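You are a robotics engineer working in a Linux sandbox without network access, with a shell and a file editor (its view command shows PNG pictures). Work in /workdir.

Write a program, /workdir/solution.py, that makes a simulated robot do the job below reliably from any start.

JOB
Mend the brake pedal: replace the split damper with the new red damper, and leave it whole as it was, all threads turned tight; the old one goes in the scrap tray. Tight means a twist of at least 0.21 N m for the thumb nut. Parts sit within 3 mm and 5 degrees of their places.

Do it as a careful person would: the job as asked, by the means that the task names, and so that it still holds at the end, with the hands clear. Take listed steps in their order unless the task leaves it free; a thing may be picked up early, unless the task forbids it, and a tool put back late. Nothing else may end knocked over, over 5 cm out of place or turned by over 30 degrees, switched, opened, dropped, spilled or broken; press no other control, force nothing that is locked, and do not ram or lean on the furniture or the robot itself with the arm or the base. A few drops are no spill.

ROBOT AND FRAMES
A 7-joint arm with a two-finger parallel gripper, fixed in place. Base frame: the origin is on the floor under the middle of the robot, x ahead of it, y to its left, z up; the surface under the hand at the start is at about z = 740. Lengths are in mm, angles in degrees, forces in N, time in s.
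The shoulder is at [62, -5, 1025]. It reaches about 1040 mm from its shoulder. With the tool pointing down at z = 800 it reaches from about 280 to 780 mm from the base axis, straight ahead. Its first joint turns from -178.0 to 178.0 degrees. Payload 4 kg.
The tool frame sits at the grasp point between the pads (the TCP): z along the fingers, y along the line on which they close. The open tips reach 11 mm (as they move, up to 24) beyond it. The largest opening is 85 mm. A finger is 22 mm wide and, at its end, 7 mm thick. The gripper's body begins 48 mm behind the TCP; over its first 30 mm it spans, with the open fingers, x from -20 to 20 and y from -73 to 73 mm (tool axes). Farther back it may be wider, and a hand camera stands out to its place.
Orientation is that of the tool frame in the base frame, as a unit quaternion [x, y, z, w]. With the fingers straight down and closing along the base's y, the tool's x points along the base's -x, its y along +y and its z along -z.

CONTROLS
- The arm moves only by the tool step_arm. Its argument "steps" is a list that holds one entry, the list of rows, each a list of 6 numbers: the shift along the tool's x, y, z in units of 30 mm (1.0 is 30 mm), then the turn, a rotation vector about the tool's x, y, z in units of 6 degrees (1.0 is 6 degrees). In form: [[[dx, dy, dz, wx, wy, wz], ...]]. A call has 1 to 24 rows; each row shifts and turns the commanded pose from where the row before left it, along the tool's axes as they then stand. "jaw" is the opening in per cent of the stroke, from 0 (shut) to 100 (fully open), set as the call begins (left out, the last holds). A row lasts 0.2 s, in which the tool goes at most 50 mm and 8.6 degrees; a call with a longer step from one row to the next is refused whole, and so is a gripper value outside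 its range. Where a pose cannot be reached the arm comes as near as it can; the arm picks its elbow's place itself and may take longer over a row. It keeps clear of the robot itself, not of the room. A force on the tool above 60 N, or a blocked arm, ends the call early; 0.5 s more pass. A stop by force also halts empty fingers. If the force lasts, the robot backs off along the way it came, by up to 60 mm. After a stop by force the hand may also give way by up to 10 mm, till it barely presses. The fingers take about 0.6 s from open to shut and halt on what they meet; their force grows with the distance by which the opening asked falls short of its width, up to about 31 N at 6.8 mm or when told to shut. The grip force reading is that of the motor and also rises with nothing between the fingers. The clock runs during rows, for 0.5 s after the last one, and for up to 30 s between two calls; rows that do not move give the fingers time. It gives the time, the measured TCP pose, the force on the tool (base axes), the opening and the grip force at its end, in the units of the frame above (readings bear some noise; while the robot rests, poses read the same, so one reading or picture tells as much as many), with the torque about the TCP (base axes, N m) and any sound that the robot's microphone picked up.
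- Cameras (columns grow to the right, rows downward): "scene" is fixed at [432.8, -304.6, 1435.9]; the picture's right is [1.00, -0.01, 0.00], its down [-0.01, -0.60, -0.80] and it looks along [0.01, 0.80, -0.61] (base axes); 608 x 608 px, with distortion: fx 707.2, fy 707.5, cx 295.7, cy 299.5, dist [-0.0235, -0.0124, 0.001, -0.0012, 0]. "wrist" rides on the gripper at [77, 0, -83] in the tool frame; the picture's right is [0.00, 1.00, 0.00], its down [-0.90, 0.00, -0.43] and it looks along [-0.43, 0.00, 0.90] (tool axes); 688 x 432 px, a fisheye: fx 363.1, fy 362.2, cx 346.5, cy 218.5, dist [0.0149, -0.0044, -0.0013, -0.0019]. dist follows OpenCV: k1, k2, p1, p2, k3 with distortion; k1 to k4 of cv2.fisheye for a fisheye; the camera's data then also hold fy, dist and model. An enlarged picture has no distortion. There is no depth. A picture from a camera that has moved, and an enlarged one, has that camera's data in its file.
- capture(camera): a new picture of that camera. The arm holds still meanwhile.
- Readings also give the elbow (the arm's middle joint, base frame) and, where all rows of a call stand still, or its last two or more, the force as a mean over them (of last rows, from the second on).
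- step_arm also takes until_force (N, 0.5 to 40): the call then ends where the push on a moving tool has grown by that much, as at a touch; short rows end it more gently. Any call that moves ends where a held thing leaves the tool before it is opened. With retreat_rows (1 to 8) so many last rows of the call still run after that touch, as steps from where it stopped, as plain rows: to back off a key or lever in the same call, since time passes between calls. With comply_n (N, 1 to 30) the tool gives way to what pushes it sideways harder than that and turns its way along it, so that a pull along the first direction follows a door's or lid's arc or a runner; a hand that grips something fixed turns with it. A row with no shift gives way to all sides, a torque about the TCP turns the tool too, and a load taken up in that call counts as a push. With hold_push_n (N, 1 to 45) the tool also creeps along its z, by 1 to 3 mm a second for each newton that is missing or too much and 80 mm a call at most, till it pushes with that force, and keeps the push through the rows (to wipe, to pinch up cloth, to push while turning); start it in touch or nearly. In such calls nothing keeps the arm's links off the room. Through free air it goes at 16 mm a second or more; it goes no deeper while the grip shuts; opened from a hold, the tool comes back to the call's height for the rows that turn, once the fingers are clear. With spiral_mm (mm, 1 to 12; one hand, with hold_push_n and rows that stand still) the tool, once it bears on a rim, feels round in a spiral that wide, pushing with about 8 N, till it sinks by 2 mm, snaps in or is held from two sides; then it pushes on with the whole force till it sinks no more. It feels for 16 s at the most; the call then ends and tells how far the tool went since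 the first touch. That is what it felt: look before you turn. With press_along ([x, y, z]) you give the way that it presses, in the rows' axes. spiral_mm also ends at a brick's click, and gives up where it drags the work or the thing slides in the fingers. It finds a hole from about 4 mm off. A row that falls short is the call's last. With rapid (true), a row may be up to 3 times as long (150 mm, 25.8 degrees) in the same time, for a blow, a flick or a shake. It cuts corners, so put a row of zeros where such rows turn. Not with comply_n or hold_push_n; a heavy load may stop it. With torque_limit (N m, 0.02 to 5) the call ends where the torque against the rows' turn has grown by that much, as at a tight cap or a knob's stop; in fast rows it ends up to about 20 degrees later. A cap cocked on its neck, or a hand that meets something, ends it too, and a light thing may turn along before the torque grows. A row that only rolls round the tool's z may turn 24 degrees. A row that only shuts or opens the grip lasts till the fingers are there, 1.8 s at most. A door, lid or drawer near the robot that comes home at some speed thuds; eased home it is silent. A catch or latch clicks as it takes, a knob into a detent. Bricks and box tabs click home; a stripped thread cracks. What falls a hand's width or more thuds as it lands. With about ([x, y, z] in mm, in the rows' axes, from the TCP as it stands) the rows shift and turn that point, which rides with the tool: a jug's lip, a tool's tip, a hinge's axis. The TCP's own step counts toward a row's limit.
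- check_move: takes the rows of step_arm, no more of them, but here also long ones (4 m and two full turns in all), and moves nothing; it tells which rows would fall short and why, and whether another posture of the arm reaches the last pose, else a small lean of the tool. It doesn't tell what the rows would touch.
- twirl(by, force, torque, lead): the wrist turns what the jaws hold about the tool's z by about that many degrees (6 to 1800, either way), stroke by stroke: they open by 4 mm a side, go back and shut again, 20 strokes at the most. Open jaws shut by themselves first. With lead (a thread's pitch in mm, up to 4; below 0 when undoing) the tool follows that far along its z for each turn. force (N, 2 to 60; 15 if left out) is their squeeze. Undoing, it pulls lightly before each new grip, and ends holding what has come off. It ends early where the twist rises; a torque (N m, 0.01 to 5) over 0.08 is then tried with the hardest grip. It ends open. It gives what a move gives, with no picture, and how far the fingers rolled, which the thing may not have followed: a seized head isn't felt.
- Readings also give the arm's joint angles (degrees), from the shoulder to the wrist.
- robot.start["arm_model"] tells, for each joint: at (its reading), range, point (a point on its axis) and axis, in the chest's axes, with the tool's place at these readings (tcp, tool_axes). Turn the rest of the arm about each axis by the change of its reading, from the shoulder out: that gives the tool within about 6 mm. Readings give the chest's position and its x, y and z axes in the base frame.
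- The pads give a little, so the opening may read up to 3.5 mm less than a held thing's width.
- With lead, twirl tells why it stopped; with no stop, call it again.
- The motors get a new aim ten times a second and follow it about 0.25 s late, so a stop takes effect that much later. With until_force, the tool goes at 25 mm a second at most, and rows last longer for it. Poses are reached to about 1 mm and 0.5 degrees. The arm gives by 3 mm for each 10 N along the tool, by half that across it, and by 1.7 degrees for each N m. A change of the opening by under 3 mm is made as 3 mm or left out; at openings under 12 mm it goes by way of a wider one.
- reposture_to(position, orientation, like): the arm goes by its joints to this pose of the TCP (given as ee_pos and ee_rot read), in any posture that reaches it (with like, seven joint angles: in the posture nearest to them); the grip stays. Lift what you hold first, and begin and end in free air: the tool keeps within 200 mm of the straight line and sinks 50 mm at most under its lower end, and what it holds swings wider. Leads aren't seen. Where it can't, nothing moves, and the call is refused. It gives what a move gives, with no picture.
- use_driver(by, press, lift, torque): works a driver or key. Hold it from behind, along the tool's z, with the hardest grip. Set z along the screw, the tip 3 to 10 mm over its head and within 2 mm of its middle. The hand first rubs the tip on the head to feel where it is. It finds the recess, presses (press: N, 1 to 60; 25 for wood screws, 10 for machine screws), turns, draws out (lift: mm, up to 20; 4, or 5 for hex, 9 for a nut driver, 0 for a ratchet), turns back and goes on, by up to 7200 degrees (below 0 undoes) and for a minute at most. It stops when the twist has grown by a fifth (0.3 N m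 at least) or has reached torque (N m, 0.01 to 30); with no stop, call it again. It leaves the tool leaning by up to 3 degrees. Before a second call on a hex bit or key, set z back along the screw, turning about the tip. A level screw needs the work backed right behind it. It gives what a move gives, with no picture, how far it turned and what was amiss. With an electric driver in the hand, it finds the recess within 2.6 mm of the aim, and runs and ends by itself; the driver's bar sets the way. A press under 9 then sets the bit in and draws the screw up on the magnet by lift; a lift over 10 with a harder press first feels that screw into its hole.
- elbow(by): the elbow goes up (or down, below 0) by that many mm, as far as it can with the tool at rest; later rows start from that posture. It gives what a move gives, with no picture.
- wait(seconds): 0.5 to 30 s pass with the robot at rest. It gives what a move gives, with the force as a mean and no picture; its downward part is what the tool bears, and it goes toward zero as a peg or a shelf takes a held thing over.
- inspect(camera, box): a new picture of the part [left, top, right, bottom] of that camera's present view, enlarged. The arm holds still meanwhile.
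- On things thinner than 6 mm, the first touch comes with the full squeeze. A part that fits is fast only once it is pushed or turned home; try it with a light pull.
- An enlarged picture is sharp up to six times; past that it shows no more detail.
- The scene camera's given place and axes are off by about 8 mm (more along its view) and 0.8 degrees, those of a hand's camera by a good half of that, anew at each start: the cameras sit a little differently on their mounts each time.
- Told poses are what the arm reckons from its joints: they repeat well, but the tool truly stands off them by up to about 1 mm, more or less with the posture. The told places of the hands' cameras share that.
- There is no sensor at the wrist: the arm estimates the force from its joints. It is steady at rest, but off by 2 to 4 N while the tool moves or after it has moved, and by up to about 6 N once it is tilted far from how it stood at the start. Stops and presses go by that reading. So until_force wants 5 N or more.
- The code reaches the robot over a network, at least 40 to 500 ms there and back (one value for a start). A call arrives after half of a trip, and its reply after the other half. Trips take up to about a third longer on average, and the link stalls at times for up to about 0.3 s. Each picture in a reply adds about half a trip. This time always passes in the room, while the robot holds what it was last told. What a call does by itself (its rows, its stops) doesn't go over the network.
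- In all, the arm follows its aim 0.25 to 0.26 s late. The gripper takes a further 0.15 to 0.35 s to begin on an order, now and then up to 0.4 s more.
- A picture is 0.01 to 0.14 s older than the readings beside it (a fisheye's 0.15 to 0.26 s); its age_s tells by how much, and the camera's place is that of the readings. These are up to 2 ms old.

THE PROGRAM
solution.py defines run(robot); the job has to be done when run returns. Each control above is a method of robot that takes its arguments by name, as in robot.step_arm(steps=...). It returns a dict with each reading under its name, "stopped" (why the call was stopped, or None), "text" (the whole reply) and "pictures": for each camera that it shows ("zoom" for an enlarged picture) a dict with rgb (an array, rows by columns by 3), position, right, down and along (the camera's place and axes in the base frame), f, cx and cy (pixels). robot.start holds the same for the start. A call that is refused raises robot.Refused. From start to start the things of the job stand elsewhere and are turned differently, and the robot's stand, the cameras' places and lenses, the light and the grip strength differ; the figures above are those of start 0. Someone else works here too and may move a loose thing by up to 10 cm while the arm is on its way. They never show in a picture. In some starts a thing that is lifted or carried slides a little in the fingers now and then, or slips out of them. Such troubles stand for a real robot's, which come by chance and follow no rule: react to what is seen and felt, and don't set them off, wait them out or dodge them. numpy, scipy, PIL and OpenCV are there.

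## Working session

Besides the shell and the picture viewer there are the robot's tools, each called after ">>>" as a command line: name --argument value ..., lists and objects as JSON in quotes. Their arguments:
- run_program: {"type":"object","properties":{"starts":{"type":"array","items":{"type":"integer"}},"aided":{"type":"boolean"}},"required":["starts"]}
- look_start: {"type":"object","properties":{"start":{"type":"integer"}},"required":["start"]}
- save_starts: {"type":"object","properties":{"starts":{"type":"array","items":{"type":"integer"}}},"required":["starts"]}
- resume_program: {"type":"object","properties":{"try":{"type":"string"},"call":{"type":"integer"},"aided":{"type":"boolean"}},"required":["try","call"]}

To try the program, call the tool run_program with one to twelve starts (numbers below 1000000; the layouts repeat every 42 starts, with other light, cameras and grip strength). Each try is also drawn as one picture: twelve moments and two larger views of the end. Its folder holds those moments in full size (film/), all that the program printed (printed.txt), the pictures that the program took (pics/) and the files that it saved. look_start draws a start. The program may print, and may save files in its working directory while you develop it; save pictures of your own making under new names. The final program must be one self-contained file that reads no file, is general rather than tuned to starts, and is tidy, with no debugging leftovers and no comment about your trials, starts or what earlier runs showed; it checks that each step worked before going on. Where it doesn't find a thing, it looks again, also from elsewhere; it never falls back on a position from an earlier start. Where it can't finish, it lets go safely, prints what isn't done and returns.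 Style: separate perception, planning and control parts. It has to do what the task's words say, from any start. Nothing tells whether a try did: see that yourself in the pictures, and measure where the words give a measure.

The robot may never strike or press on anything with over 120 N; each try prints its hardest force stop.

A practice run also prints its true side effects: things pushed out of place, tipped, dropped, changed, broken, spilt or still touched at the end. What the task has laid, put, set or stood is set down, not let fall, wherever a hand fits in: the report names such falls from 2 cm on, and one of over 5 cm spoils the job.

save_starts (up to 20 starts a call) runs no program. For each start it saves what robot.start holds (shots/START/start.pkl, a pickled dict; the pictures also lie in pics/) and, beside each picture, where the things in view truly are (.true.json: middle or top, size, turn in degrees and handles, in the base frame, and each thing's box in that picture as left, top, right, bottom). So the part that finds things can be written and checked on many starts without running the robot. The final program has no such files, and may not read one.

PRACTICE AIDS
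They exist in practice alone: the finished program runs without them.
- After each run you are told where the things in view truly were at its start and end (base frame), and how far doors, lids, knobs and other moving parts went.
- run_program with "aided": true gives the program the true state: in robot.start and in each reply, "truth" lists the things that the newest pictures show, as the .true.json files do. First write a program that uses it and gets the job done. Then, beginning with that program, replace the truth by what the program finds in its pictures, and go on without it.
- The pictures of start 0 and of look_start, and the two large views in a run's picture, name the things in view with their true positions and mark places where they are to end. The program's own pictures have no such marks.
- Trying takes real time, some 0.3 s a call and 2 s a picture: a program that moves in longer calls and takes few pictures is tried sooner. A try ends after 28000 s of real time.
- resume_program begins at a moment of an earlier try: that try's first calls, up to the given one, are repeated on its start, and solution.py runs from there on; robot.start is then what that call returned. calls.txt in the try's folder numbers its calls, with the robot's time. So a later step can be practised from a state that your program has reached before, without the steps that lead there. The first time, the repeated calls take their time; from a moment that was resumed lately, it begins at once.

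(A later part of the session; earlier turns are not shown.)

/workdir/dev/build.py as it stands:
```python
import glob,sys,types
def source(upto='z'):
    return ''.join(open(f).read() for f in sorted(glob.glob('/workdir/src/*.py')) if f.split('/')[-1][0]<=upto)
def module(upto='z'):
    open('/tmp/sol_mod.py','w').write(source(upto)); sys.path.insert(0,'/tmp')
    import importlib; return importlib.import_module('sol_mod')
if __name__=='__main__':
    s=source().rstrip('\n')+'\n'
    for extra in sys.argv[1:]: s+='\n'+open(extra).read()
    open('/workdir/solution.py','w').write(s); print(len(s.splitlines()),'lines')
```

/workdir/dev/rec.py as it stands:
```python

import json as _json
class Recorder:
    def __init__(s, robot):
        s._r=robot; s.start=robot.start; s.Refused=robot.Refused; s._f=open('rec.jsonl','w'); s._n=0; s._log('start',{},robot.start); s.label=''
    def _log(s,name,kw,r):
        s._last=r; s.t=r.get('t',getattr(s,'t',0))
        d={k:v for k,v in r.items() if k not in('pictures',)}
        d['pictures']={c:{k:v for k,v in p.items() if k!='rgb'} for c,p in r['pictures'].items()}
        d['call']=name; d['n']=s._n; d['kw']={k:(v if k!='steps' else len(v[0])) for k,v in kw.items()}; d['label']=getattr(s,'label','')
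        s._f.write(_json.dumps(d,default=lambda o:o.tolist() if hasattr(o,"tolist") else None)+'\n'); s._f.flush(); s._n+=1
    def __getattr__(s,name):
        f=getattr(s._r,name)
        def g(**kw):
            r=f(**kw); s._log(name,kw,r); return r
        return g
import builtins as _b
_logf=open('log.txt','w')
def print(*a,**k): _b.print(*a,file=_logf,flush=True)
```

View /tmp/a.png

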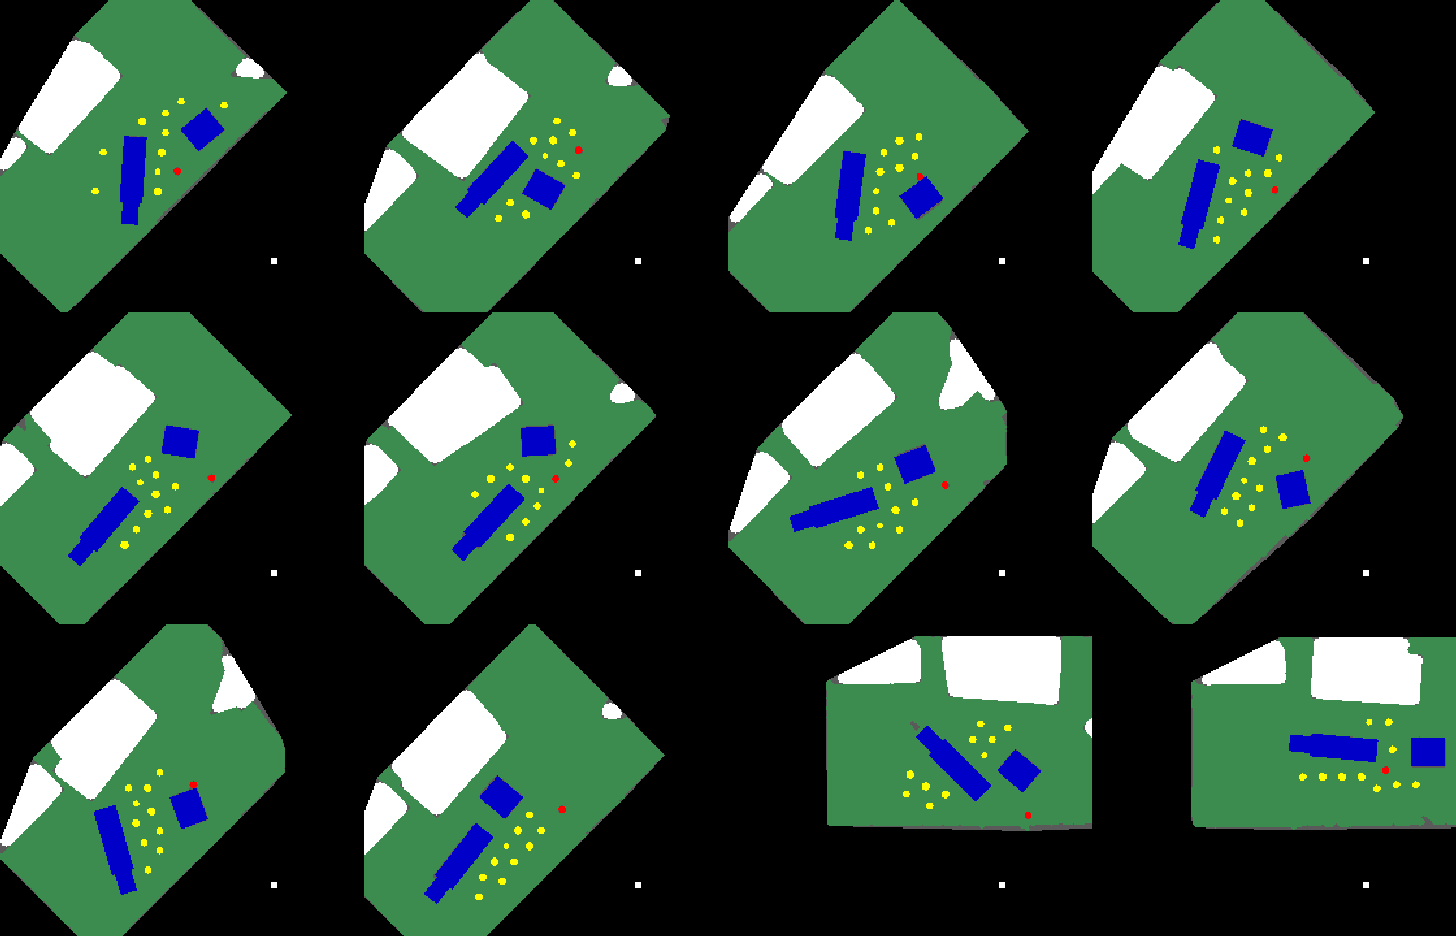

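```bash
cd /workdir && wc -l src/*.py && python dev/build.py dev/rec.py dev/wrap.py && wc -l solution.py
```

```text
   19 src/a_head.py
  115 src/b_geometry.py
  166 src/c_models.py
  404 src/d_perception.py
  411 src/e_planning.py
  227 src/f_control.py
  243 src/g_scout.py
  298 src/h_job.py
 1883 total
1953 lines
1953 solution.py
```

```bash
cd /workdir && cat src/a_head.py src/h_job.py
```

```text
"""Mends the brake pedal: the split damper on its rod is replaced by the new red one.

The thumb nut is unscrewed, the rings above the damper are lifted off and parked on bare
table, and the split damper is set down in the scrap tray. The red damper and the rings
then go back on in their order, and the nut is screwed tight.

Lengths are in mm and angles in degrees, in the robot's base frame unless said otherwise.
"""

from contextlib import suppress
from dataclasses import dataclass, replace
from functools import cache, cached_property

import cv2
import numpy as np
from scipy.optimize import least_squares
from scipy.spatial.transform import Rotation


# ======================================================================================
# The job
# ======================================================================================

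ATTEMPTS = 7
TIGHTENING_TORQUE = 0.35         # N m; the job asks for at least 0.21
THREAD_LENGTH = 7.0              # how far above its place the nut rests before it is turned


class Job:
    """The steps of the repair. Each starts with an empty hand, checks its own result, and
    raises Setback if it has to be tried again."""

    def __init__(self, robot):
        self.bench = Bench()
        self.arm = Arm(robot, self.bench)
        self.scout = Scout(self.arm, self.bench, robot.start["pictures"]["scene"])
        self.scrapped = self.tight = False

    def mend(self):
        self.persist(self.scout.survey)
        for part in (NUT, *reversed(UPPER_RINGS)):
            self.persist(self.put_aside, part)
        self.persist(self.scrap_old_damper)
        for part in (RED_DAMPER, *UPPER_RINGS):
            self.persist(self.fit, part)
        self.persist(self.screw_nut_on)
        self.persist(self.scrap_old_damper)
        self.arm.travel(survey_view(self.scout.facing), FULL_OPENING)

    def persist(self, step, *arguments):
        for attempt in range(ATTEMPTS):
            try:
                self.recover()
                if attempt in (2, 4) and self.bench.tray:
                    self.scout.review()
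                return step(*arguments)
            except Setback as setback:
                print(f"Trying again: {setback}.")
        raise Unfinished(f"a step failed {ATTEMPTS} times")

    def recover(self):
        """Empties the hand, and sees whether a part that slipped has stayed on the rod."""
        bench = self.bench
        self.arm.rise()
        if self.arm.hold:
            self.park()
        for part, ring in list(bench.loose.items()):
            if (level_distance(ring.centre, bench.rod_tip) < 40.0
                    and self.scout.misfit(part, len(bench.stack)) < THREAD_LENGTH):
                bench.put_on_rod(part)

    def put_aside(self, part):
        if part in self.bench.stack:
            pose = self.find_room(rod_hold(part))
            self.take_off(part)
            self.set_down(pose)
        elif not self.bench.stands_clear(self.scout.locate(part)):
            self.pick_up(part)
            self.park()

    def scrap_old_damper(self):
        bench, scout = self.bench, self.scout
        self.scrapped = False
        scout.locate_tray()
        if SPLIT_DAMPER in bench.stack:
            self.take_off(SPLIT_DAMPER)
        elif bench.in_tray(scout.locate(SPLIT_DAMPER)):
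            self.scrapped = True
            return
        else:
            self.pick_up_standing(SPLIT_DAMPER)
        pose = scrap_pose(bench, self.arm.hold)
        if pose is None:
            raise Setback("there is no way into the scrap tray")
        self.scrapped = bench.in_tray(self.set_down(pose))
        if not self.scrapped:
            raise Setback("the split damper missed the scrap tray")

    def fit(self, part):
        """Puts a loose part on the rod, and checks that it sits on top of the stack."""
        bench = self.bench
        if part not in bench.stack:
            self.pick_up_standing(part)
            self.thread()
        misfit = self.scout.misfit(part, bench.stack.index(part))
        if misfit == np.inf:
            bench.stack.remove(part)
            bench.loose[part] = standing(part, at_height(bench.rod_tip, TABLE_Z))
            raise Setback(f"the {part.name} is not on the rod")
        if misfit > (THREAD_LENGTH if part is NUT else 4.0):
            self.take_off(part)
            raise Setback(f"the {part.name} does not sit in its place")

    def screw_nut_on(self):
        arm = self.arm
        self.fit(NUT)
        self.reach_down_rod(NUT, lift=THREAD_LENGTH - 1.0)
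        for _ in range(10):
            rolled, stop = arm.twirl(1080.0, TIGHTENING_TORQUE)
            holds_firm = "rose to the torque" in stop and rolled < 20.0
            if holds_firm or "hold nothing" in stop:
                break
        arm.release(NUT.diameter + 22.0)
        arm.rise()
        arm.raise_elbow()
        is_down = self.scout.nut_is_down()
        self.tight = holds_firm and is_down
        if holds_firm and not is_down:
            self.take_off(NUT)
        if not self.tight:
            raise Setback("the nut has not gone tight on the stack")

    def reach_down_rod(self, part, lift=0.0):
        """Brings the open fingers round the top part of the stack, higher than its place
        by the lift; gives the hold that they will have."""
        arm, bench = self.arm, self.bench
        grip = rod_grip(bench, part, lift)
        if grip:
            self.scout.sight_rod(grip.pose.at_height(TRAVEL_Z), grip.opening)
            grip = rod_grip(bench, part, lift)
        if not grip:
            self.scout.find_pedal(survey_views(self.scout.facing))
            self.scout.update_ground()
            raise Setback("there is no way to the rod")
        arm.travel(grip.pose.at_height(TRAVEL_Z), grip.opening)
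        self.reach_down(grip)
        return grip.hold

    def reach_down(self, grip):
        z = grip.pose.position[2]
        for force in (7.0, 10.0):
            if not self.arm.feel_to(z, force, BRISK) or self.arm.position[2] < z + 2.0:
                return
        raise Setback(f"the fingers met something on their way to the {grip.hold.part.name}")

    def take_off(self, part):
        """Lifts the top part of the stack off the rod."""
        arm, bench = self.arm, self.bench
        hold = self.reach_down_rod(part)
        if part is NUT:
            self.unscrew()
        if not arm.grip(hold):
            arm.move(arm.pose.raised(1.5))
            if not arm.grip(hold):
                raise Setback(f"the fingers did not close on the {part.name}")
        bench.stack.remove(part)
        self.draw_off(seat_z=arm.pose.position[2])

    def unscrew(self):
        for _ in range(8):
            _, stop = self.arm.twirl(-1080.0, 0.6)
            if "come off" in stop:
                return
            if "hold nothing" in stop:
                break
        self.arm.release(NUT.diameter + 22.0)
        raise Setback("the nut has not come off")

    def draw_off(self, seat_z):
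        """Draws the held part up off the rod. If it sticks, it goes back down to stay."""
        arm = self.arm
        hold = arm.hold
        for force in (9.0, 12.0):
            if not arm.feel_to(TRAVEL_Z, force, BRISK):
                arm.raise_elbow()
                return
        arm.lower_to(seat_z)
        arm.release(hold.width + 22.0)
        self.bench.put_on_rod(hold.part)
        raise Setback(f"the {hold.part.name} sticks on the rod")

    def pick_up(self, part):
        """Takes a loose part from wherever it is; gives the grip."""
        arm, bench, scout = self.arm, self.bench, self.scout
        ring = scout.locate(part)
        grip = plan_grip(bench, ring)
        if grip:
            picture = scout.scan_from(grip.pose.raised(HOVER), grip.opening)
            ring, score = refind_ring(picture, ring, 6.0)
            if score < FAIR_RING:
                raise Setback(f"the {part.name} has been moved")
            bench.loose[part] = ring
            grip = plan_grip(bench, ring)
        if not grip:
            raise Setback(f"there is no way to the {part.name}")
        arm.travel(grip.pose.raised(HOVER - 25.0), grip.opening)
        self.reach_down(grip)
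        if not arm.grip(grip.hold):
            raise Setback(f"the fingers did not close on the {part.name}")
        del bench.loose[part]
        return grip

    def pick_up_standing(self, part):
        """Takes a loose part as the rod needs it, standing it in the open first if need be."""
        for _ in range(4):
            if self.pick_up(part).suits_rod:
                return
            self.park()
        raise Setback(f"the {part.name} could not be stood up")

    def find_room(self, hold):
        """The pose that stands a part so held on an open place, just seen to be bare."""
        for _ in range(ATTEMPTS):
            spot, pose = parking_pose(self.bench, hold)
            if pose is None:
                break
            if self.scout.is_bare(spot):
                return pose
        raise Unfinished(f"there is no room to put the {hold.part.name} down")

    def park(self):
        self.set_down(self.find_room(self.arm.hold))

    def set_down(self, pose):
        """Sets the held part down at that pose; gives it as it is then seen to stand."""
        arm = self.arm
        hold = arm.hold
        arm.travel(pose.raised(20.0))
        self.scout.check_hold(arm.look())
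        if arm.lower_to(pose.position[2]) > 12.0:
            raise Setback(f"something is in the way of the {hold.part.name}")
        self.bench.loose[hold.part] = hold.ring_at(pose)
        arm.release(hold.width + 22.0)
        arm.rise()
        return self.scout.locate(hold.part)

    def thread(self):
        """Slides the held part down the rod as far as it goes, and lets go of it."""
        arm, bench, scout = self.arm, self.bench, self.scout
        part = arm.hold.part
        lift = THREAD_LENGTH if part is NUT else 0.0

        def seated_pose():
            pose = resting_pose(bench, arm.hold, bench.seat(len(bench.stack)) + lift * UP)
            if pose is None:
                raise Setback("there is no way to the rod")
            return pose

        above = seated_pose().at_height(TRAVEL_Z)
        picture = scout.sight_rod(above.shifted(-40.0 * direction(above.heading)))
        if not scout.check_hold(picture):
            raise Setback(f"the {part.name} has shifted in the fingers")
        seated = seated_pose()
        seat_z = seated.position[2]
        tip_z = seat_z + ROD_TIP_Z - arm.hold.ring_at(seated).foot[2]
        arm.travel(seated.at_height(TRAVEL_Z))
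        entered = self.pass_tip(seated.at_height(tip_z), max(tip_z - 10.0, seat_z + 2.0))
        if entered and part.rubber:
            entered = scout.check_hold(arm.look())
        if not entered or arm.lower_to(seat_z) > (4.0 if part is NUT else 12.0):
            self.draw_off(seat_z)
            raise Setback(f"the {part.name} did not go down the rod")
        arm.release(part.diameter + 22.0)
        bench.put_on_rod(part)
        arm.rise()

    def pass_tip(self, at_tip, z):
        """Lowers the held part over the rod's tip to that height, trying a little to each
        side if it catches; gives whether it got there."""
        for offset in (np.zeros(3), *circle(1.1, 4)[[0, 2, 1, 3]]):
            self.arm.move(at_tip.shifted(offset + 8.0 * UP))
            if not self.arm.feel_to(z, 7.0, SLOW):
                return True
        return False

    def let_go(self):
        """Sets down what the hand holds, if need be right where it is, and lifts the hand."""
        arm = self.arm
        with suppress(Setback, Unfinished):
            if arm.hold:
                arm.rise()
                self.park()
        with suppress(Setback):
            if arm.hold:
                arm.feel_to(TABLE_Z, 6.0, BRISK)
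                arm.release(arm.hold.width + 12.0)
        with suppress(Setback):
            arm.rise()

    def undone(self):
        """What is still to be done, in words."""
        stack = self.bench.stack
        jobs = [] if self.scrapped else ["the split damper is not in the scrap tray"]
        jobs += [f"the {part.name} is not on the rod"
                 for part in (RED_DAMPER, *UPPER_RINGS, NUT) if part not in stack]
        return jobs + ([] if self.tight else ["the thumb nut has not been tightened"])


def run(robot):
    job = Job(robot)
    try:
        job.mend()
    except (Unfinished, Setback) as trouble:
        print(f"Stopping: {trouble}.")
        job.let_go()
    undone = job.undone()
    print("Not done: " + "; ".join(undone) + "." if undone else "The brake pedal is mended.")
```

>>> run_program --starts '[12,23,26,27,28,32,33,34,35,36,39,40]' --aided true

```text
start 12: the program ran to its end; ended at 1026 s after 385 calls; force stops 0; side effects: none; picture: runs/031_start12/film.png
truly, at the start (base frame, mm): brake pedal middle [315.0, 542.0, 820.0], turned -3.0 degrees; red damper middle [345.0, 372.0, 750.0], turned -46.0 degrees; spacer middle [423.0, 536.0, 810.0], turned -3.0 degrees; yellow damper middle [423.0, 536.0, 825.0], turned -3.0 degrees; spacer middle [423.0, 536.0, 839.0], turned -3.0 degrees; coil spring middle [423.0, 536.0, 860.0], turned -3.0 degrees; brass collar middle [423.0, 536.0, 882.0], turned -3.0 degrees; thumb nut middle [423.0, 536.0, 895.0], turned -3.0 degrees; split damper middle [423.0, 536.0, 796.0], turned -3.0 degrees; scrap tray top [506.0, 274.0, 744.0], turned -50.0 degrees
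truly, at the end (base frame, mm): brake pedal middle [316.0, 542.0, 820.0], turned -3.0 degrees; red damper middle [424.0, 537.0, 796.0], turned -44.0 degrees; spacer middle [424.0, 537.0, 810.0], turned -3.0 degrees; yellow damper middle [423.0, 537.0, 825.0], turned -1.0 degrees; spacer middle [424.0, 537.0, 839.0], turned 0.0 degrees; coil spring middle [424.0, 537.0, 860.0], turned -3.0 degrees; brass collar middle [424.0, 537.0, 882.0], turned -3.0 degrees; thumb nut middle [424.0, 537.0, 895.0], turned -17.0 degrees; split damper middle [507.0, 277.0, 754.0], turned -55.0 degrees; scrap tray top [506.0, 274.0, 744.0], turned -50.0 degrees
The brake pedal is mended.

start 23: the program ran to its end; ended at 1151 s after 422 calls; force stops 0; side effects: none; picture: runs/031_start23/film.png
truly, at the start (base frame, mm): brake pedal middle [265.0, 512.0, 820.0], turned -69.0 degrees; red damper middle [307.0, 265.0, 750.0], turned -65.0 degrees; spacer middle [304.0, 411.0, 810.0], turned -69.0 degrees; yellow damper middle [304.0, 411.0, 825.0], turned -69.0 degrees; spacer middle [304.0, 411.0, 839.0], turned -69.0 degrees; coil spring middle [304.0, 411.0, 860.0], turned -69.0 degrees; brass collar middle [304.0, 411.0, 882.0], turned -69.0 degrees; thumb nut middle [304.0, 411.0, 895.0], turned -69.0 degrees; split damper middle [304.0, 411.0, 796.0], turned -69.0 degrees; scrap tray top [601.0, 262.0, 744.0], turned -45.0 degrees; leaflet middle [513.0, 622.0, 873.0], turned -43.0 degrees
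truly, at the end (base frame, mm): brake pedal middle [265.0, 512.0, 820.0], turned -68.0 degrees; red damper middle [305.0, 412.0, 796.0], turned -67.0 degrees; spacer middle [305.0, 411.0, 810.0], turned -59.0 degrees; yellow damper middle [305.0, 412.0, 825.0], turned -71.0 degrees; spacer middle [305.0, 412.0, 839.0], turned -62.0 degrees; coil spring middle [305.0, 411.0, 860.0], turned -68.0 degrees; brass collar middle [305.0, 411.0, 882.0], turned -64.0 degrees; thumb nut middle [305.0, 411.0, 895.0], turned -77.0 degrees; split damper middle [601.0, 264.0, 754.0], turned -115.0 degrees; scrap tray top [601.0, 262.0, 744.0], turned -45.0 degrees; leaflet middle [513.0, 622.0, 873.0], turned -43.0 degrees
Trying again: the lower spacer has shifted in the fingers.
Trying again: the fingers did not close on the yellow damper.
The brake pedal is mended.

start 26: the program ran to its end; ended at 1035 s after 383 calls; force stops 0; side effects: none; picture: runs/031_start26/film.png
truly, at the start (base frame, mm): brake pedal middle [56.0, 550.0, 820.0], turned -33.0 degrees; red damper middle [238.0, 359.0, 750.0], turned -50.0 degrees; spacer middle [147.0, 491.0, 810.0], turned -33.0 degrees; yellow damper middle [147.0, 491.0, 825.0], turned -33.0 degrees; spacer middle [147.0, 491.0, 839.0], turned -33.0 degrees; coil spring middle [147.0, 491.0, 860.0], turned -33.0 degrees; brass collar middle [147.0, 491.0, 882.0], turned -33.0 degrees; thumb nut middle [147.0, 491.0, 895.0], turned -33.0 degrees; split damper middle [147.0, 491.0, 796.0], turned -33.0 degrees; scrap tray top [326.0, 392.0, 744.0], turned -27.0 degrees; scrap tray middle [326.0, 392.0, 752.0], turned -27.0 degrees
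truly, at the end (base frame, mm): brake pedal middle [56.0, 550.0, 820.0], turned -33.0 degrees; red damper middle [147.0, 491.0, 796.0], turned 68.0 degrees; spacer middle [147.0, 492.0, 810.0], turned -37.0 degrees; yellow damper middle [147.0, 492.0, 825.0], turned -37.0 degrees; spacer middle [147.0, 491.0, 839.0], turned -38.0 degrees; coil spring middle [147.0, 492.0, 860.0], turned -34.0 degrees; brass collar middle [147.0, 492.0, 882.0], turned -33.0 degrees; thumb nut middle [147.0, 491.0, 895.0], turned -57.0 degrees; split damper middle [324.0, 394.0, 754.0], turned -87.0 degrees; scrap tray top [326.0, 392.0, 744.0], turned -27.0 degrees; scrap tray middle [326.0, 392.0, 752.0], turned -27.0 degrees; leaflet middle [476.0, 688.0, 873.0], turned -57.0 degrees
The brake pedal is mended.

start 27: the program ran to its end; ended at 1095 s after 408 calls; force stops 0; side effects: none; picture: runs/031_start27/film.png
truly, at the start (base frame, mm): brake pedal middle [294.0, 565.0, 820.0], turned -52.0 degrees; red damper middle [439.0, 330.0, 750.0], turned -61.0 degrees; spacer middle [361.0, 480.0, 810.0], turned -52.0 degrees; yellow damper middle [361.0, 480.0, 825.0], turned -52.0 degrees; spacer middle [361.0, 480.0, 839.0], turned -52.0 degrees; coil spring middle [361.0, 480.0, 860.0], turned -52.0 degrees; brass collar middle [361.0, 480.0, 882.0], turned -52.0 degrees; thumb nut middle [361.0, 480.0, 895.0], turned -52.0 degrees; split damper middle [361.0, 480.0, 796.0], turned -52.0 degrees; scrap tray top [672.0, 332.0, 744.0], turned -45.0 degrees
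truly, at the end (base frame, mm): brake pedal middle [294.0, 565.0, 820.0], turned -52.0 degrees; red damper middle [362.0, 480.0, 796.0], turned -62.0 degrees; spacer middle [362.0, 480.0, 810.0], turned -57.0 degrees; yellow damper middle [362.0, 480.0, 825.0], turned -53.0 degrees; spacer middle [361.0, 480.0, 839.0], turned -56.0 degrees; coil spring middle [362.0, 480.0, 860.0], turned -53.0 degrees; brass collar middle [362.0, 480.0, 882.0], turned -54.0 degrees; thumb nut middle [361.0, 480.0, 895.0], turned -80.0 degrees; split damper middle [672.0, 334.0, 754.0], turned -96.0 degrees; scrap tray top [672.0, 332.0, 744.0], turned -45.0 degrees
The brake pedal is mended.

start 28: the program ran to its end; ended at 1339 s after 444 calls; force stops 0; side effects: none; picture: runs/031_start28/film.png
truly, at the start (base frame, mm): brake pedal middle [158.0, 656.0, 820.0], turned -30.0 degrees; red damper middle [455.0, 350.0, 750.0], turned -31.0 degrees; spacer middle [252.0, 603.0, 810.0], turned -30.0 degrees; yellow damper middle [252.0, 603.0, 825.0], turned -30.0 degrees; spacer middle [252.0, 603.0, 839.0], turned -30.0 degrees; coil spring middle [252.0, 603.0, 860.0], turned -30.0 degrees; brass collar middle [252.0, 603.0, 882.0], turned -30.0 degrees; thumb nut middle [252.0, 603.0, 895.0], turned -30.0 degrees; split damper middle [252.0, 603.0, 796.0], turned -30.0 degrees; scrap tray top [351.0, 209.0, 744.0], turned -126.0 degrees; scrap tray middle [351.0, 209.0, 752.0], turned -126.0 degrees
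truly, at the end (base frame, mm): brake pedal middle [158.0, 656.0, 820.0], turned -29.0 degrees; red damper middle [253.0, 604.0, 796.0], turned -5.0 degrees; spacer middle [253.0, 604.0, 810.0], turned -30.0 degrees; yellow damper middle [253.0, 603.0, 825.0], turned -28.0 degrees; spacer middle [253.0, 603.0, 839.0], turned -30.0 degrees; coil spring middle [252.0, 604.0, 860.0], turned -30.0 degrees; brass collar middle [252.0, 604.0, 882.0], turned -30.0 degrees; thumb nut middle [252.0, 603.0, 895.0], turned -87.0 degrees; split damper middle [349.0, 210.0, 754.0], turned -47.0 degrees; scrap tray top [351.0, 209.0, 744.0], turned -125.0 degrees; leaflet middle [488.0, 657.0, 873.0], turned -46.0 degrees
Trying again: the thumb nut does not sit in its place.
The brake pedal is mended.

start 32: the program ran to its end; ended at 1111 s after 404 calls; force stops 0; side effects: none; picture: runs/031_start32/film.png
truly, at the start (base frame, mm): brake pedal middle [290.0, 582.0, 820.0], turned -3.0 degrees; red damper middle [288.0, 389.0, 750.0], turned -48.0 degrees; spacer middle [398.0, 576.0, 810.0], turned -3.0 degrees; yellow damper middle [398.0, 576.0, 825.0], turned -3.0 degrees; spacer middle [398.0, 576.0, 839.0], turned -3.0 degrees; coil spring middle [398.0, 576.0, 860.0], turned -3.0 degrees; brass collar middle [398.0, 576.0, 882.0], turned -3.0 degrees; thumb nut middle [398.0, 576.0, 895.0], turned -3.0 degrees; split damper middle [398.0, 576.0, 796.0], turned -3.0 degrees; scrap tray top [566.0, 297.0, 744.0], turned -45.0 degrees; scrap tray middle [566.0, 297.0, 752.0], turned -45.0 degrees
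truly, at the end (base frame, mm): brake pedal middle [290.0, 582.0, 820.0], turned -3.0 degrees; red damper middle [398.0, 576.0, 796.0], turned -54.0 degrees; spacer middle [398.0, 577.0, 810.0], turned -3.0 degrees; yellow damper middle [398.0, 577.0, 825.0], turned -3.0 degrees; spacer middle [398.0, 576.0, 839.0], turned -3.0 degrees; coil spring middle [398.0, 576.0, 860.0], turned -4.0 degrees; brass collar middle [398.0, 576.0, 882.0], turned -3.0 degrees; thumb nut middle [398.0, 576.0, 895.0], turned -14.0 degrees; split damper middle [565.0, 298.0, 754.0], turned -46.0 degrees; scrap tray top [566.0, 297.0, 744.0], turned -45.0 degrees
Trying again: the fingers did not close on the red damper.
The brake pedal is mended.

start 33: the program ran to its end; ended at 1170 s after 430 calls; force stops 0; side effects: none; picture: runs/031_start33/film.png
truly, at the start (base frame, mm): brake pedal middle [245.0, 664.0, 820.0], turned -51.0 degrees; red damper middle [294.0, 318.0, 750.0], turned -44.0 degrees; spacer middle [314.0, 581.0, 810.0], turned -51.0 degrees; yellow damper middle [314.0, 581.0, 825.0], turned -51.0 degrees; spacer middle [314.0, 581.0, 839.0], turned -51.0 degrees; coil spring middle [314.0, 581.0, 860.0], turned -51.0 degrees; brass collar middle [314.0, 581.0, 882.0], turned -51.0 degrees; thumb nut middle [314.0, 581.0, 895.0], turned -51.0 degrees; split damper middle [314.0, 581.0, 796.0], turned -51.0 degrees; scrap tray top [262.0, 414.0, 744.0], turned 44.0 degrees; scrap tray middle [262.0, 414.0, 752.0], turned 44.0 degrees
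truly, at the end (base frame, mm): brake pedal middle [245.0, 664.0, 820.0], turned -51.0 degrees; red damper middle [314.0, 580.0, 796.0], turned -49.0 degrees; spacer middle [314.0, 580.0, 810.0], turned -52.0 degrees; yellow damper middle [313.0, 580.0, 825.0], turned -47.0 degrees; spacer middle [314.0, 580.0, 839.0], turned -53.0 degrees; coil spring middle [314.0, 580.0, 860.0], turned -52.0 degrees; brass collar middle [314.0, 580.0, 882.0], turned -53.0 degrees; thumb nut middle [313.0, 580.0, 895.0], turned -71.0 degrees; split damper middle [259.0, 416.0, 754.0], turned -64.0 degrees; scrap tray top [262.0, 414.0, 744.0], turned 44.0 degrees; scrap tray middle [262.0, 414.0, 752.0], turned 44.0 degrees
Trying again: the split damper slipped out of the fingers.
Trying again: the fingers did not close on the yellow damper.
The brake pedal is mended.

start 34: the program ran to its end; ended at 1055 s after 384 calls; force stops 0; side effects: none; picture: runs/031_start34/film.png
truly, at the start (base frame, mm): brake pedal middle [246.0, 622.0, 820.0], turned -41.0 degrees; red damper middle [390.0, 413.0, 750.0], turned -56.0 degrees; spacer middle [328.0, 550.0, 810.0], turned -41.0 degrees; yellow damper middle [328.0, 550.0, 825.0], turned -41.0 degrees; spacer middle [328.0, 550.0, 839.0], turned -41.0 degrees; coil spring middle [328.0, 550.0, 860.0], turned -41.0 degrees; brass collar middle [328.0, 550.0, 882.0], turned -41.0 degrees; thumb nut middle [328.0, 550.0, 895.0], turned -41.0 degrees; split damper middle [328.0, 550.0, 796.0], turned -41.0 degrees; scrap tray top [601.0, 403.0, 744.0], turned -45.0 degrees; scrap tray middle [601.0, 403.0, 752.0], turned -45.0 degrees
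truly, at the end (base frame, mm): brake pedal middle [246.0, 621.0, 820.0], turned -41.0 degrees; red damper middle [328.0, 550.0, 796.0], turned -44.0 degrees; spacer middle [328.0, 550.0, 810.0], turned -42.0 degrees; yellow damper middle [328.0, 550.0, 825.0], turned -41.0 degrees; spacer middle [328.0, 550.0, 839.0], turned -42.0 degrees; coil spring middle [328.0, 550.0, 860.0], turned -42.0 degrees; brass collar middle [328.0, 550.0, 882.0], turned -41.0 degrees; thumb nut middle [328.0, 550.0, 895.0], turned -66.0 degrees; split damper middle [601.0, 404.0, 754.0], turned -97.0 degrees; scrap tray top [602.0, 404.0, 744.0], turned -45.0 degrees
The brake pedal is mended.

start 35: the program ran to its end; ended at 1207 s after 406 calls; force stops 0; side effects: none; picture: runs/031_start35/film.png
truly, at the start (base frame, mm): brake pedal middle [210.0, 628.0, 820.0], turned -9.0 degrees; red damper middle [412.0, 342.0, 750.0], turned -50.0 degrees; spacer middle [317.0, 611.0, 810.0], turned -9.0 degrees; yellow damper middle [317.0, 611.0, 825.0], turned -9.0 degrees; spacer middle [317.0, 611.0, 839.0], turned -9.0 degrees; coil spring middle [317.0, 611.0, 860.0], turned -9.0 degrees; brass collar middle [317.0, 611.0, 882.0], turned -9.0 degrees; thumb nut middle [317.0, 611.0, 895.0], turned -9.0 degrees; split damper middle [317.0, 611.0, 796.0], turned -9.0 degrees; scrap tray top [479.0, 216.0, 744.0], turned 104.0 degrees; scrap tray middle [479.0, 216.0, 752.0], turned 104.0 degrees
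truly, at the end (base frame, mm): brake pedal middle [210.0, 628.0, 820.0], turned -9.0 degrees; red damper middle [317.0, 612.0, 796.0], turned -27.0 degrees; spacer middle [317.0, 612.0, 810.0], turned -6.0 degrees; yellow damper middle [317.0, 612.0, 825.0], turned -33.0 degrees; spacer middle [317.0, 612.0, 839.0], turned -15.0 degrees; coil spring middle [317.0, 612.0, 860.0], turned -13.0 degrees; brass collar middle [317.0, 611.0, 882.0], turned -16.0 degrees; thumb nut middle [317.0, 611.0, 895.0], turned -33.0 degrees; split damper middle [478.0, 219.0, 754.0], turned -33.0 degrees; scrap tray top [479.0, 216.0, 744.0], turned 104.0 degrees; scrap tray middle [479.0, 216.0, 752.0], turned 104.0 degrees
Trying again: the fingers did not close on the lower spacer.
Trying again: the yellow damper slipped out of the fingers.
The brake pedal is mended.

start 36: the program ran to its end; ended at 1007 s after 383 calls; force stops 0; side effects: none; picture: runs/031_start36/film.png
truly, at the start (base frame, mm): brake pedal middle [308.0, 507.0, 820.0], turned -34.0 degrees; red damper middle [441.0, 346.0, 750.0], turned -56.0 degrees; spacer middle [397.0, 447.0, 810.0], turned -34.0 degrees; yellow damper middle [397.0, 447.0, 825.0], turned -34.0 degrees; spacer middle [397.0, 447.0, 839.0], turned -34.0 degrees; coil spring middle [397.0, 447.0, 860.0], turned -34.0 degrees; brass collar middle [397.0, 447.0, 882.0], turned -34.0 degrees; thumb nut middle [398.0, 447.0, 895.0], turned -34.0 degrees; split damper middle [398.0, 447.0, 796.0], turned -34.0 degrees; scrap tray top [566.0, 368.0, 744.0], turned -45.0 degrees; scrap tray middle [566.0, 368.0, 752.0], turned -45.0 degrees
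truly, at the end (base frame, mm): brake pedal middle [308.0, 507.0, 820.0], turned -34.0 degrees; red damper middle [398.0, 446.0, 796.0], turned -31.0 degrees; spacer middle [398.0, 447.0, 810.0], turned -32.0 degrees; yellow damper middle [398.0, 447.0, 825.0], turned -31.0 degrees; spacer middle [398.0, 447.0, 839.0], turned -32.0 degrees; coil spring middle [398.0, 446.0, 860.0], turned -33.0 degrees; brass collar middle [398.0, 447.0, 882.0], turned -33.0 degrees; thumb nut middle [398.0, 447.0, 895.0], turned -51.0 degrees; split damper middle [566.0, 367.0, 754.0], turned -79.0 degrees; scrap tray top [566.0, 368.0, 744.0], turned -45.0 degrees; scrap tray middle [566.0, 368.0, 752.0], turned -45.0 degrees
The brake pedal is mended.

start 39: the program ran to its end; ended at 1036 s after 378 calls; force stops 0; side effects: none; picture: runs/031_start39/film.png
truly, at the start (base frame, mm): brake pedal middle [224.0, 570.0, 820.0], turned -32.0 degrees; red damper middle [369.0, 207.0, 750.0], turned -48.0 degrees; spacer middle [315.0, 512.0, 810.0], turned -32.0 degrees; yellow damper middle [315.0, 512.0, 825.0], turned -32.0 degrees; spacer middle [315.0, 512.0, 839.0], turned -32.0 degrees; coil spring middle [315.0, 512.0, 860.0], turned -32.0 degrees; brass collar middle [315.0, 512.0, 882.0], turned -32.0 degrees; thumb nut middle [315.0, 512.0, 895.0], turned -32.0 degrees; split damper middle [315.0, 512.0, 796.0], turned -32.0 degrees; scrap tray top [269.0, 277.0, 744.0], turned -38.0 degrees; scrap tray middle [269.0, 277.0, 752.0], turned -38.0 degrees
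truly, at the end (base frame, mm): brake pedal middle [224.0, 570.0, 820.0], turned -32.0 degrees; red damper middle [316.0, 512.0, 796.0], turned -33.0 degrees; spacer middle [315.0, 512.0, 810.0], turned -23.0 degrees; yellow damper middle [315.0, 513.0, 825.0], turned -33.0 degrees; spacer middle [315.0, 513.0, 839.0], turned -24.0 degrees; coil spring middle [315.0, 513.0, 860.0], turned -31.0 degrees; brass collar middle [315.0, 512.0, 882.0], turned -32.0 degrees; thumb nut middle [315.0, 512.0, 895.0], turned -45.0 degrees; split damper middle [255.0, 278.0, 754.0], turned -3.0 degrees; scrap tray top [269.0, 277.0, 744.0], turned -38.0 degrees; scrap tray middle [269.0, 277.0, 752.0], turned -38.0 degrees
The brake pedal is mended.

start 40: the program ran to its end; ended at 504 s after 157 calls; force stops 0; side effects: none; picture: runs/031_start40/film.png
truly, at the start (base frame, mm): brake pedal middle [163.0, 700.0, 820.0], turned -39.0 degrees; red damper middle [317.0, 320.0, 750.0], turned -60.0 degrees; spacer middle [247.0, 632.0, 810.0], turned -39.0 degrees; yellow damper middle [247.0, 632.0, 825.0], turned -39.0 degrees; spacer middle [247.0, 632.0, 839.0], turned -39.0 degrees; coil spring middle [247.0, 632.0, 860.0], turned -39.0 degrees; brass collar middle [247.0, 632.0, 882.0], turned -39.0 degrees; thumb nut middle [247.0, 632.0, 895.0], turned -39.0 degrees; split damper middle [247.0, 632.0, 796.0], turned -39.0 degrees; scrap tray top [408.0, 202.0, 744.0], turned 48.0 degrees; scrap tray middle [408.0, 202.0, 752.0], turned 48.0 degrees
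truly, at the end (base frame, mm): brake pedal middle [163.0, 700.0, 820.0], turned -39.0 degrees; red damper middle [317.0, 320.0, 750.0], turned -60.0 degrees; spacer middle [247.0, 632.0, 810.0], turned -39.0 degrees; yellow damper middle [247.0, 632.0, 825.0], turned -39.0 degrees; spacer middle [247.0, 632.0, 839.0], turned -39.0 degrees; coil spring middle [323.0, 527.0, 756.0], turned -57.0 degrees; brass collar middle [233.0, 513.0, 746.0], turned -43.0 degrees; thumb nut middle [173.0, 556.0, 747.0], turned -42.0 degrees; split damper middle [247.0, 632.0, 796.0], turned -39.0 degrees; scrap tray top [408.0, 202.0, 744.0], turned 48.0 degrees; leaflet middle [527.0, 628.0, 873.0], turned -45.0 degrees; scrap tray middle [408.0, 202.0, 752.0], turned 48.0 degrees
Trying again: something is in the way of the coil spring.
Trying again: something is in the way of the coil spring.
Trying again: something is in the way of the coil spring.
Trying again: something is in the way of the coil spring.
Trying again: something is in the way of the coil spring.
Trying again: something is in the way of the coil spring.
Trying again: something is in the way of the coil spring.
Stopping: a step failed 7 times.
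Not done: the split damper is not in the scrap tray; the red damper is not on the rod; the coil spring is not on the rod; the brass collar is not on the rod; the thumb nut is not on the rod; the thumb nut has not been tightened.
```

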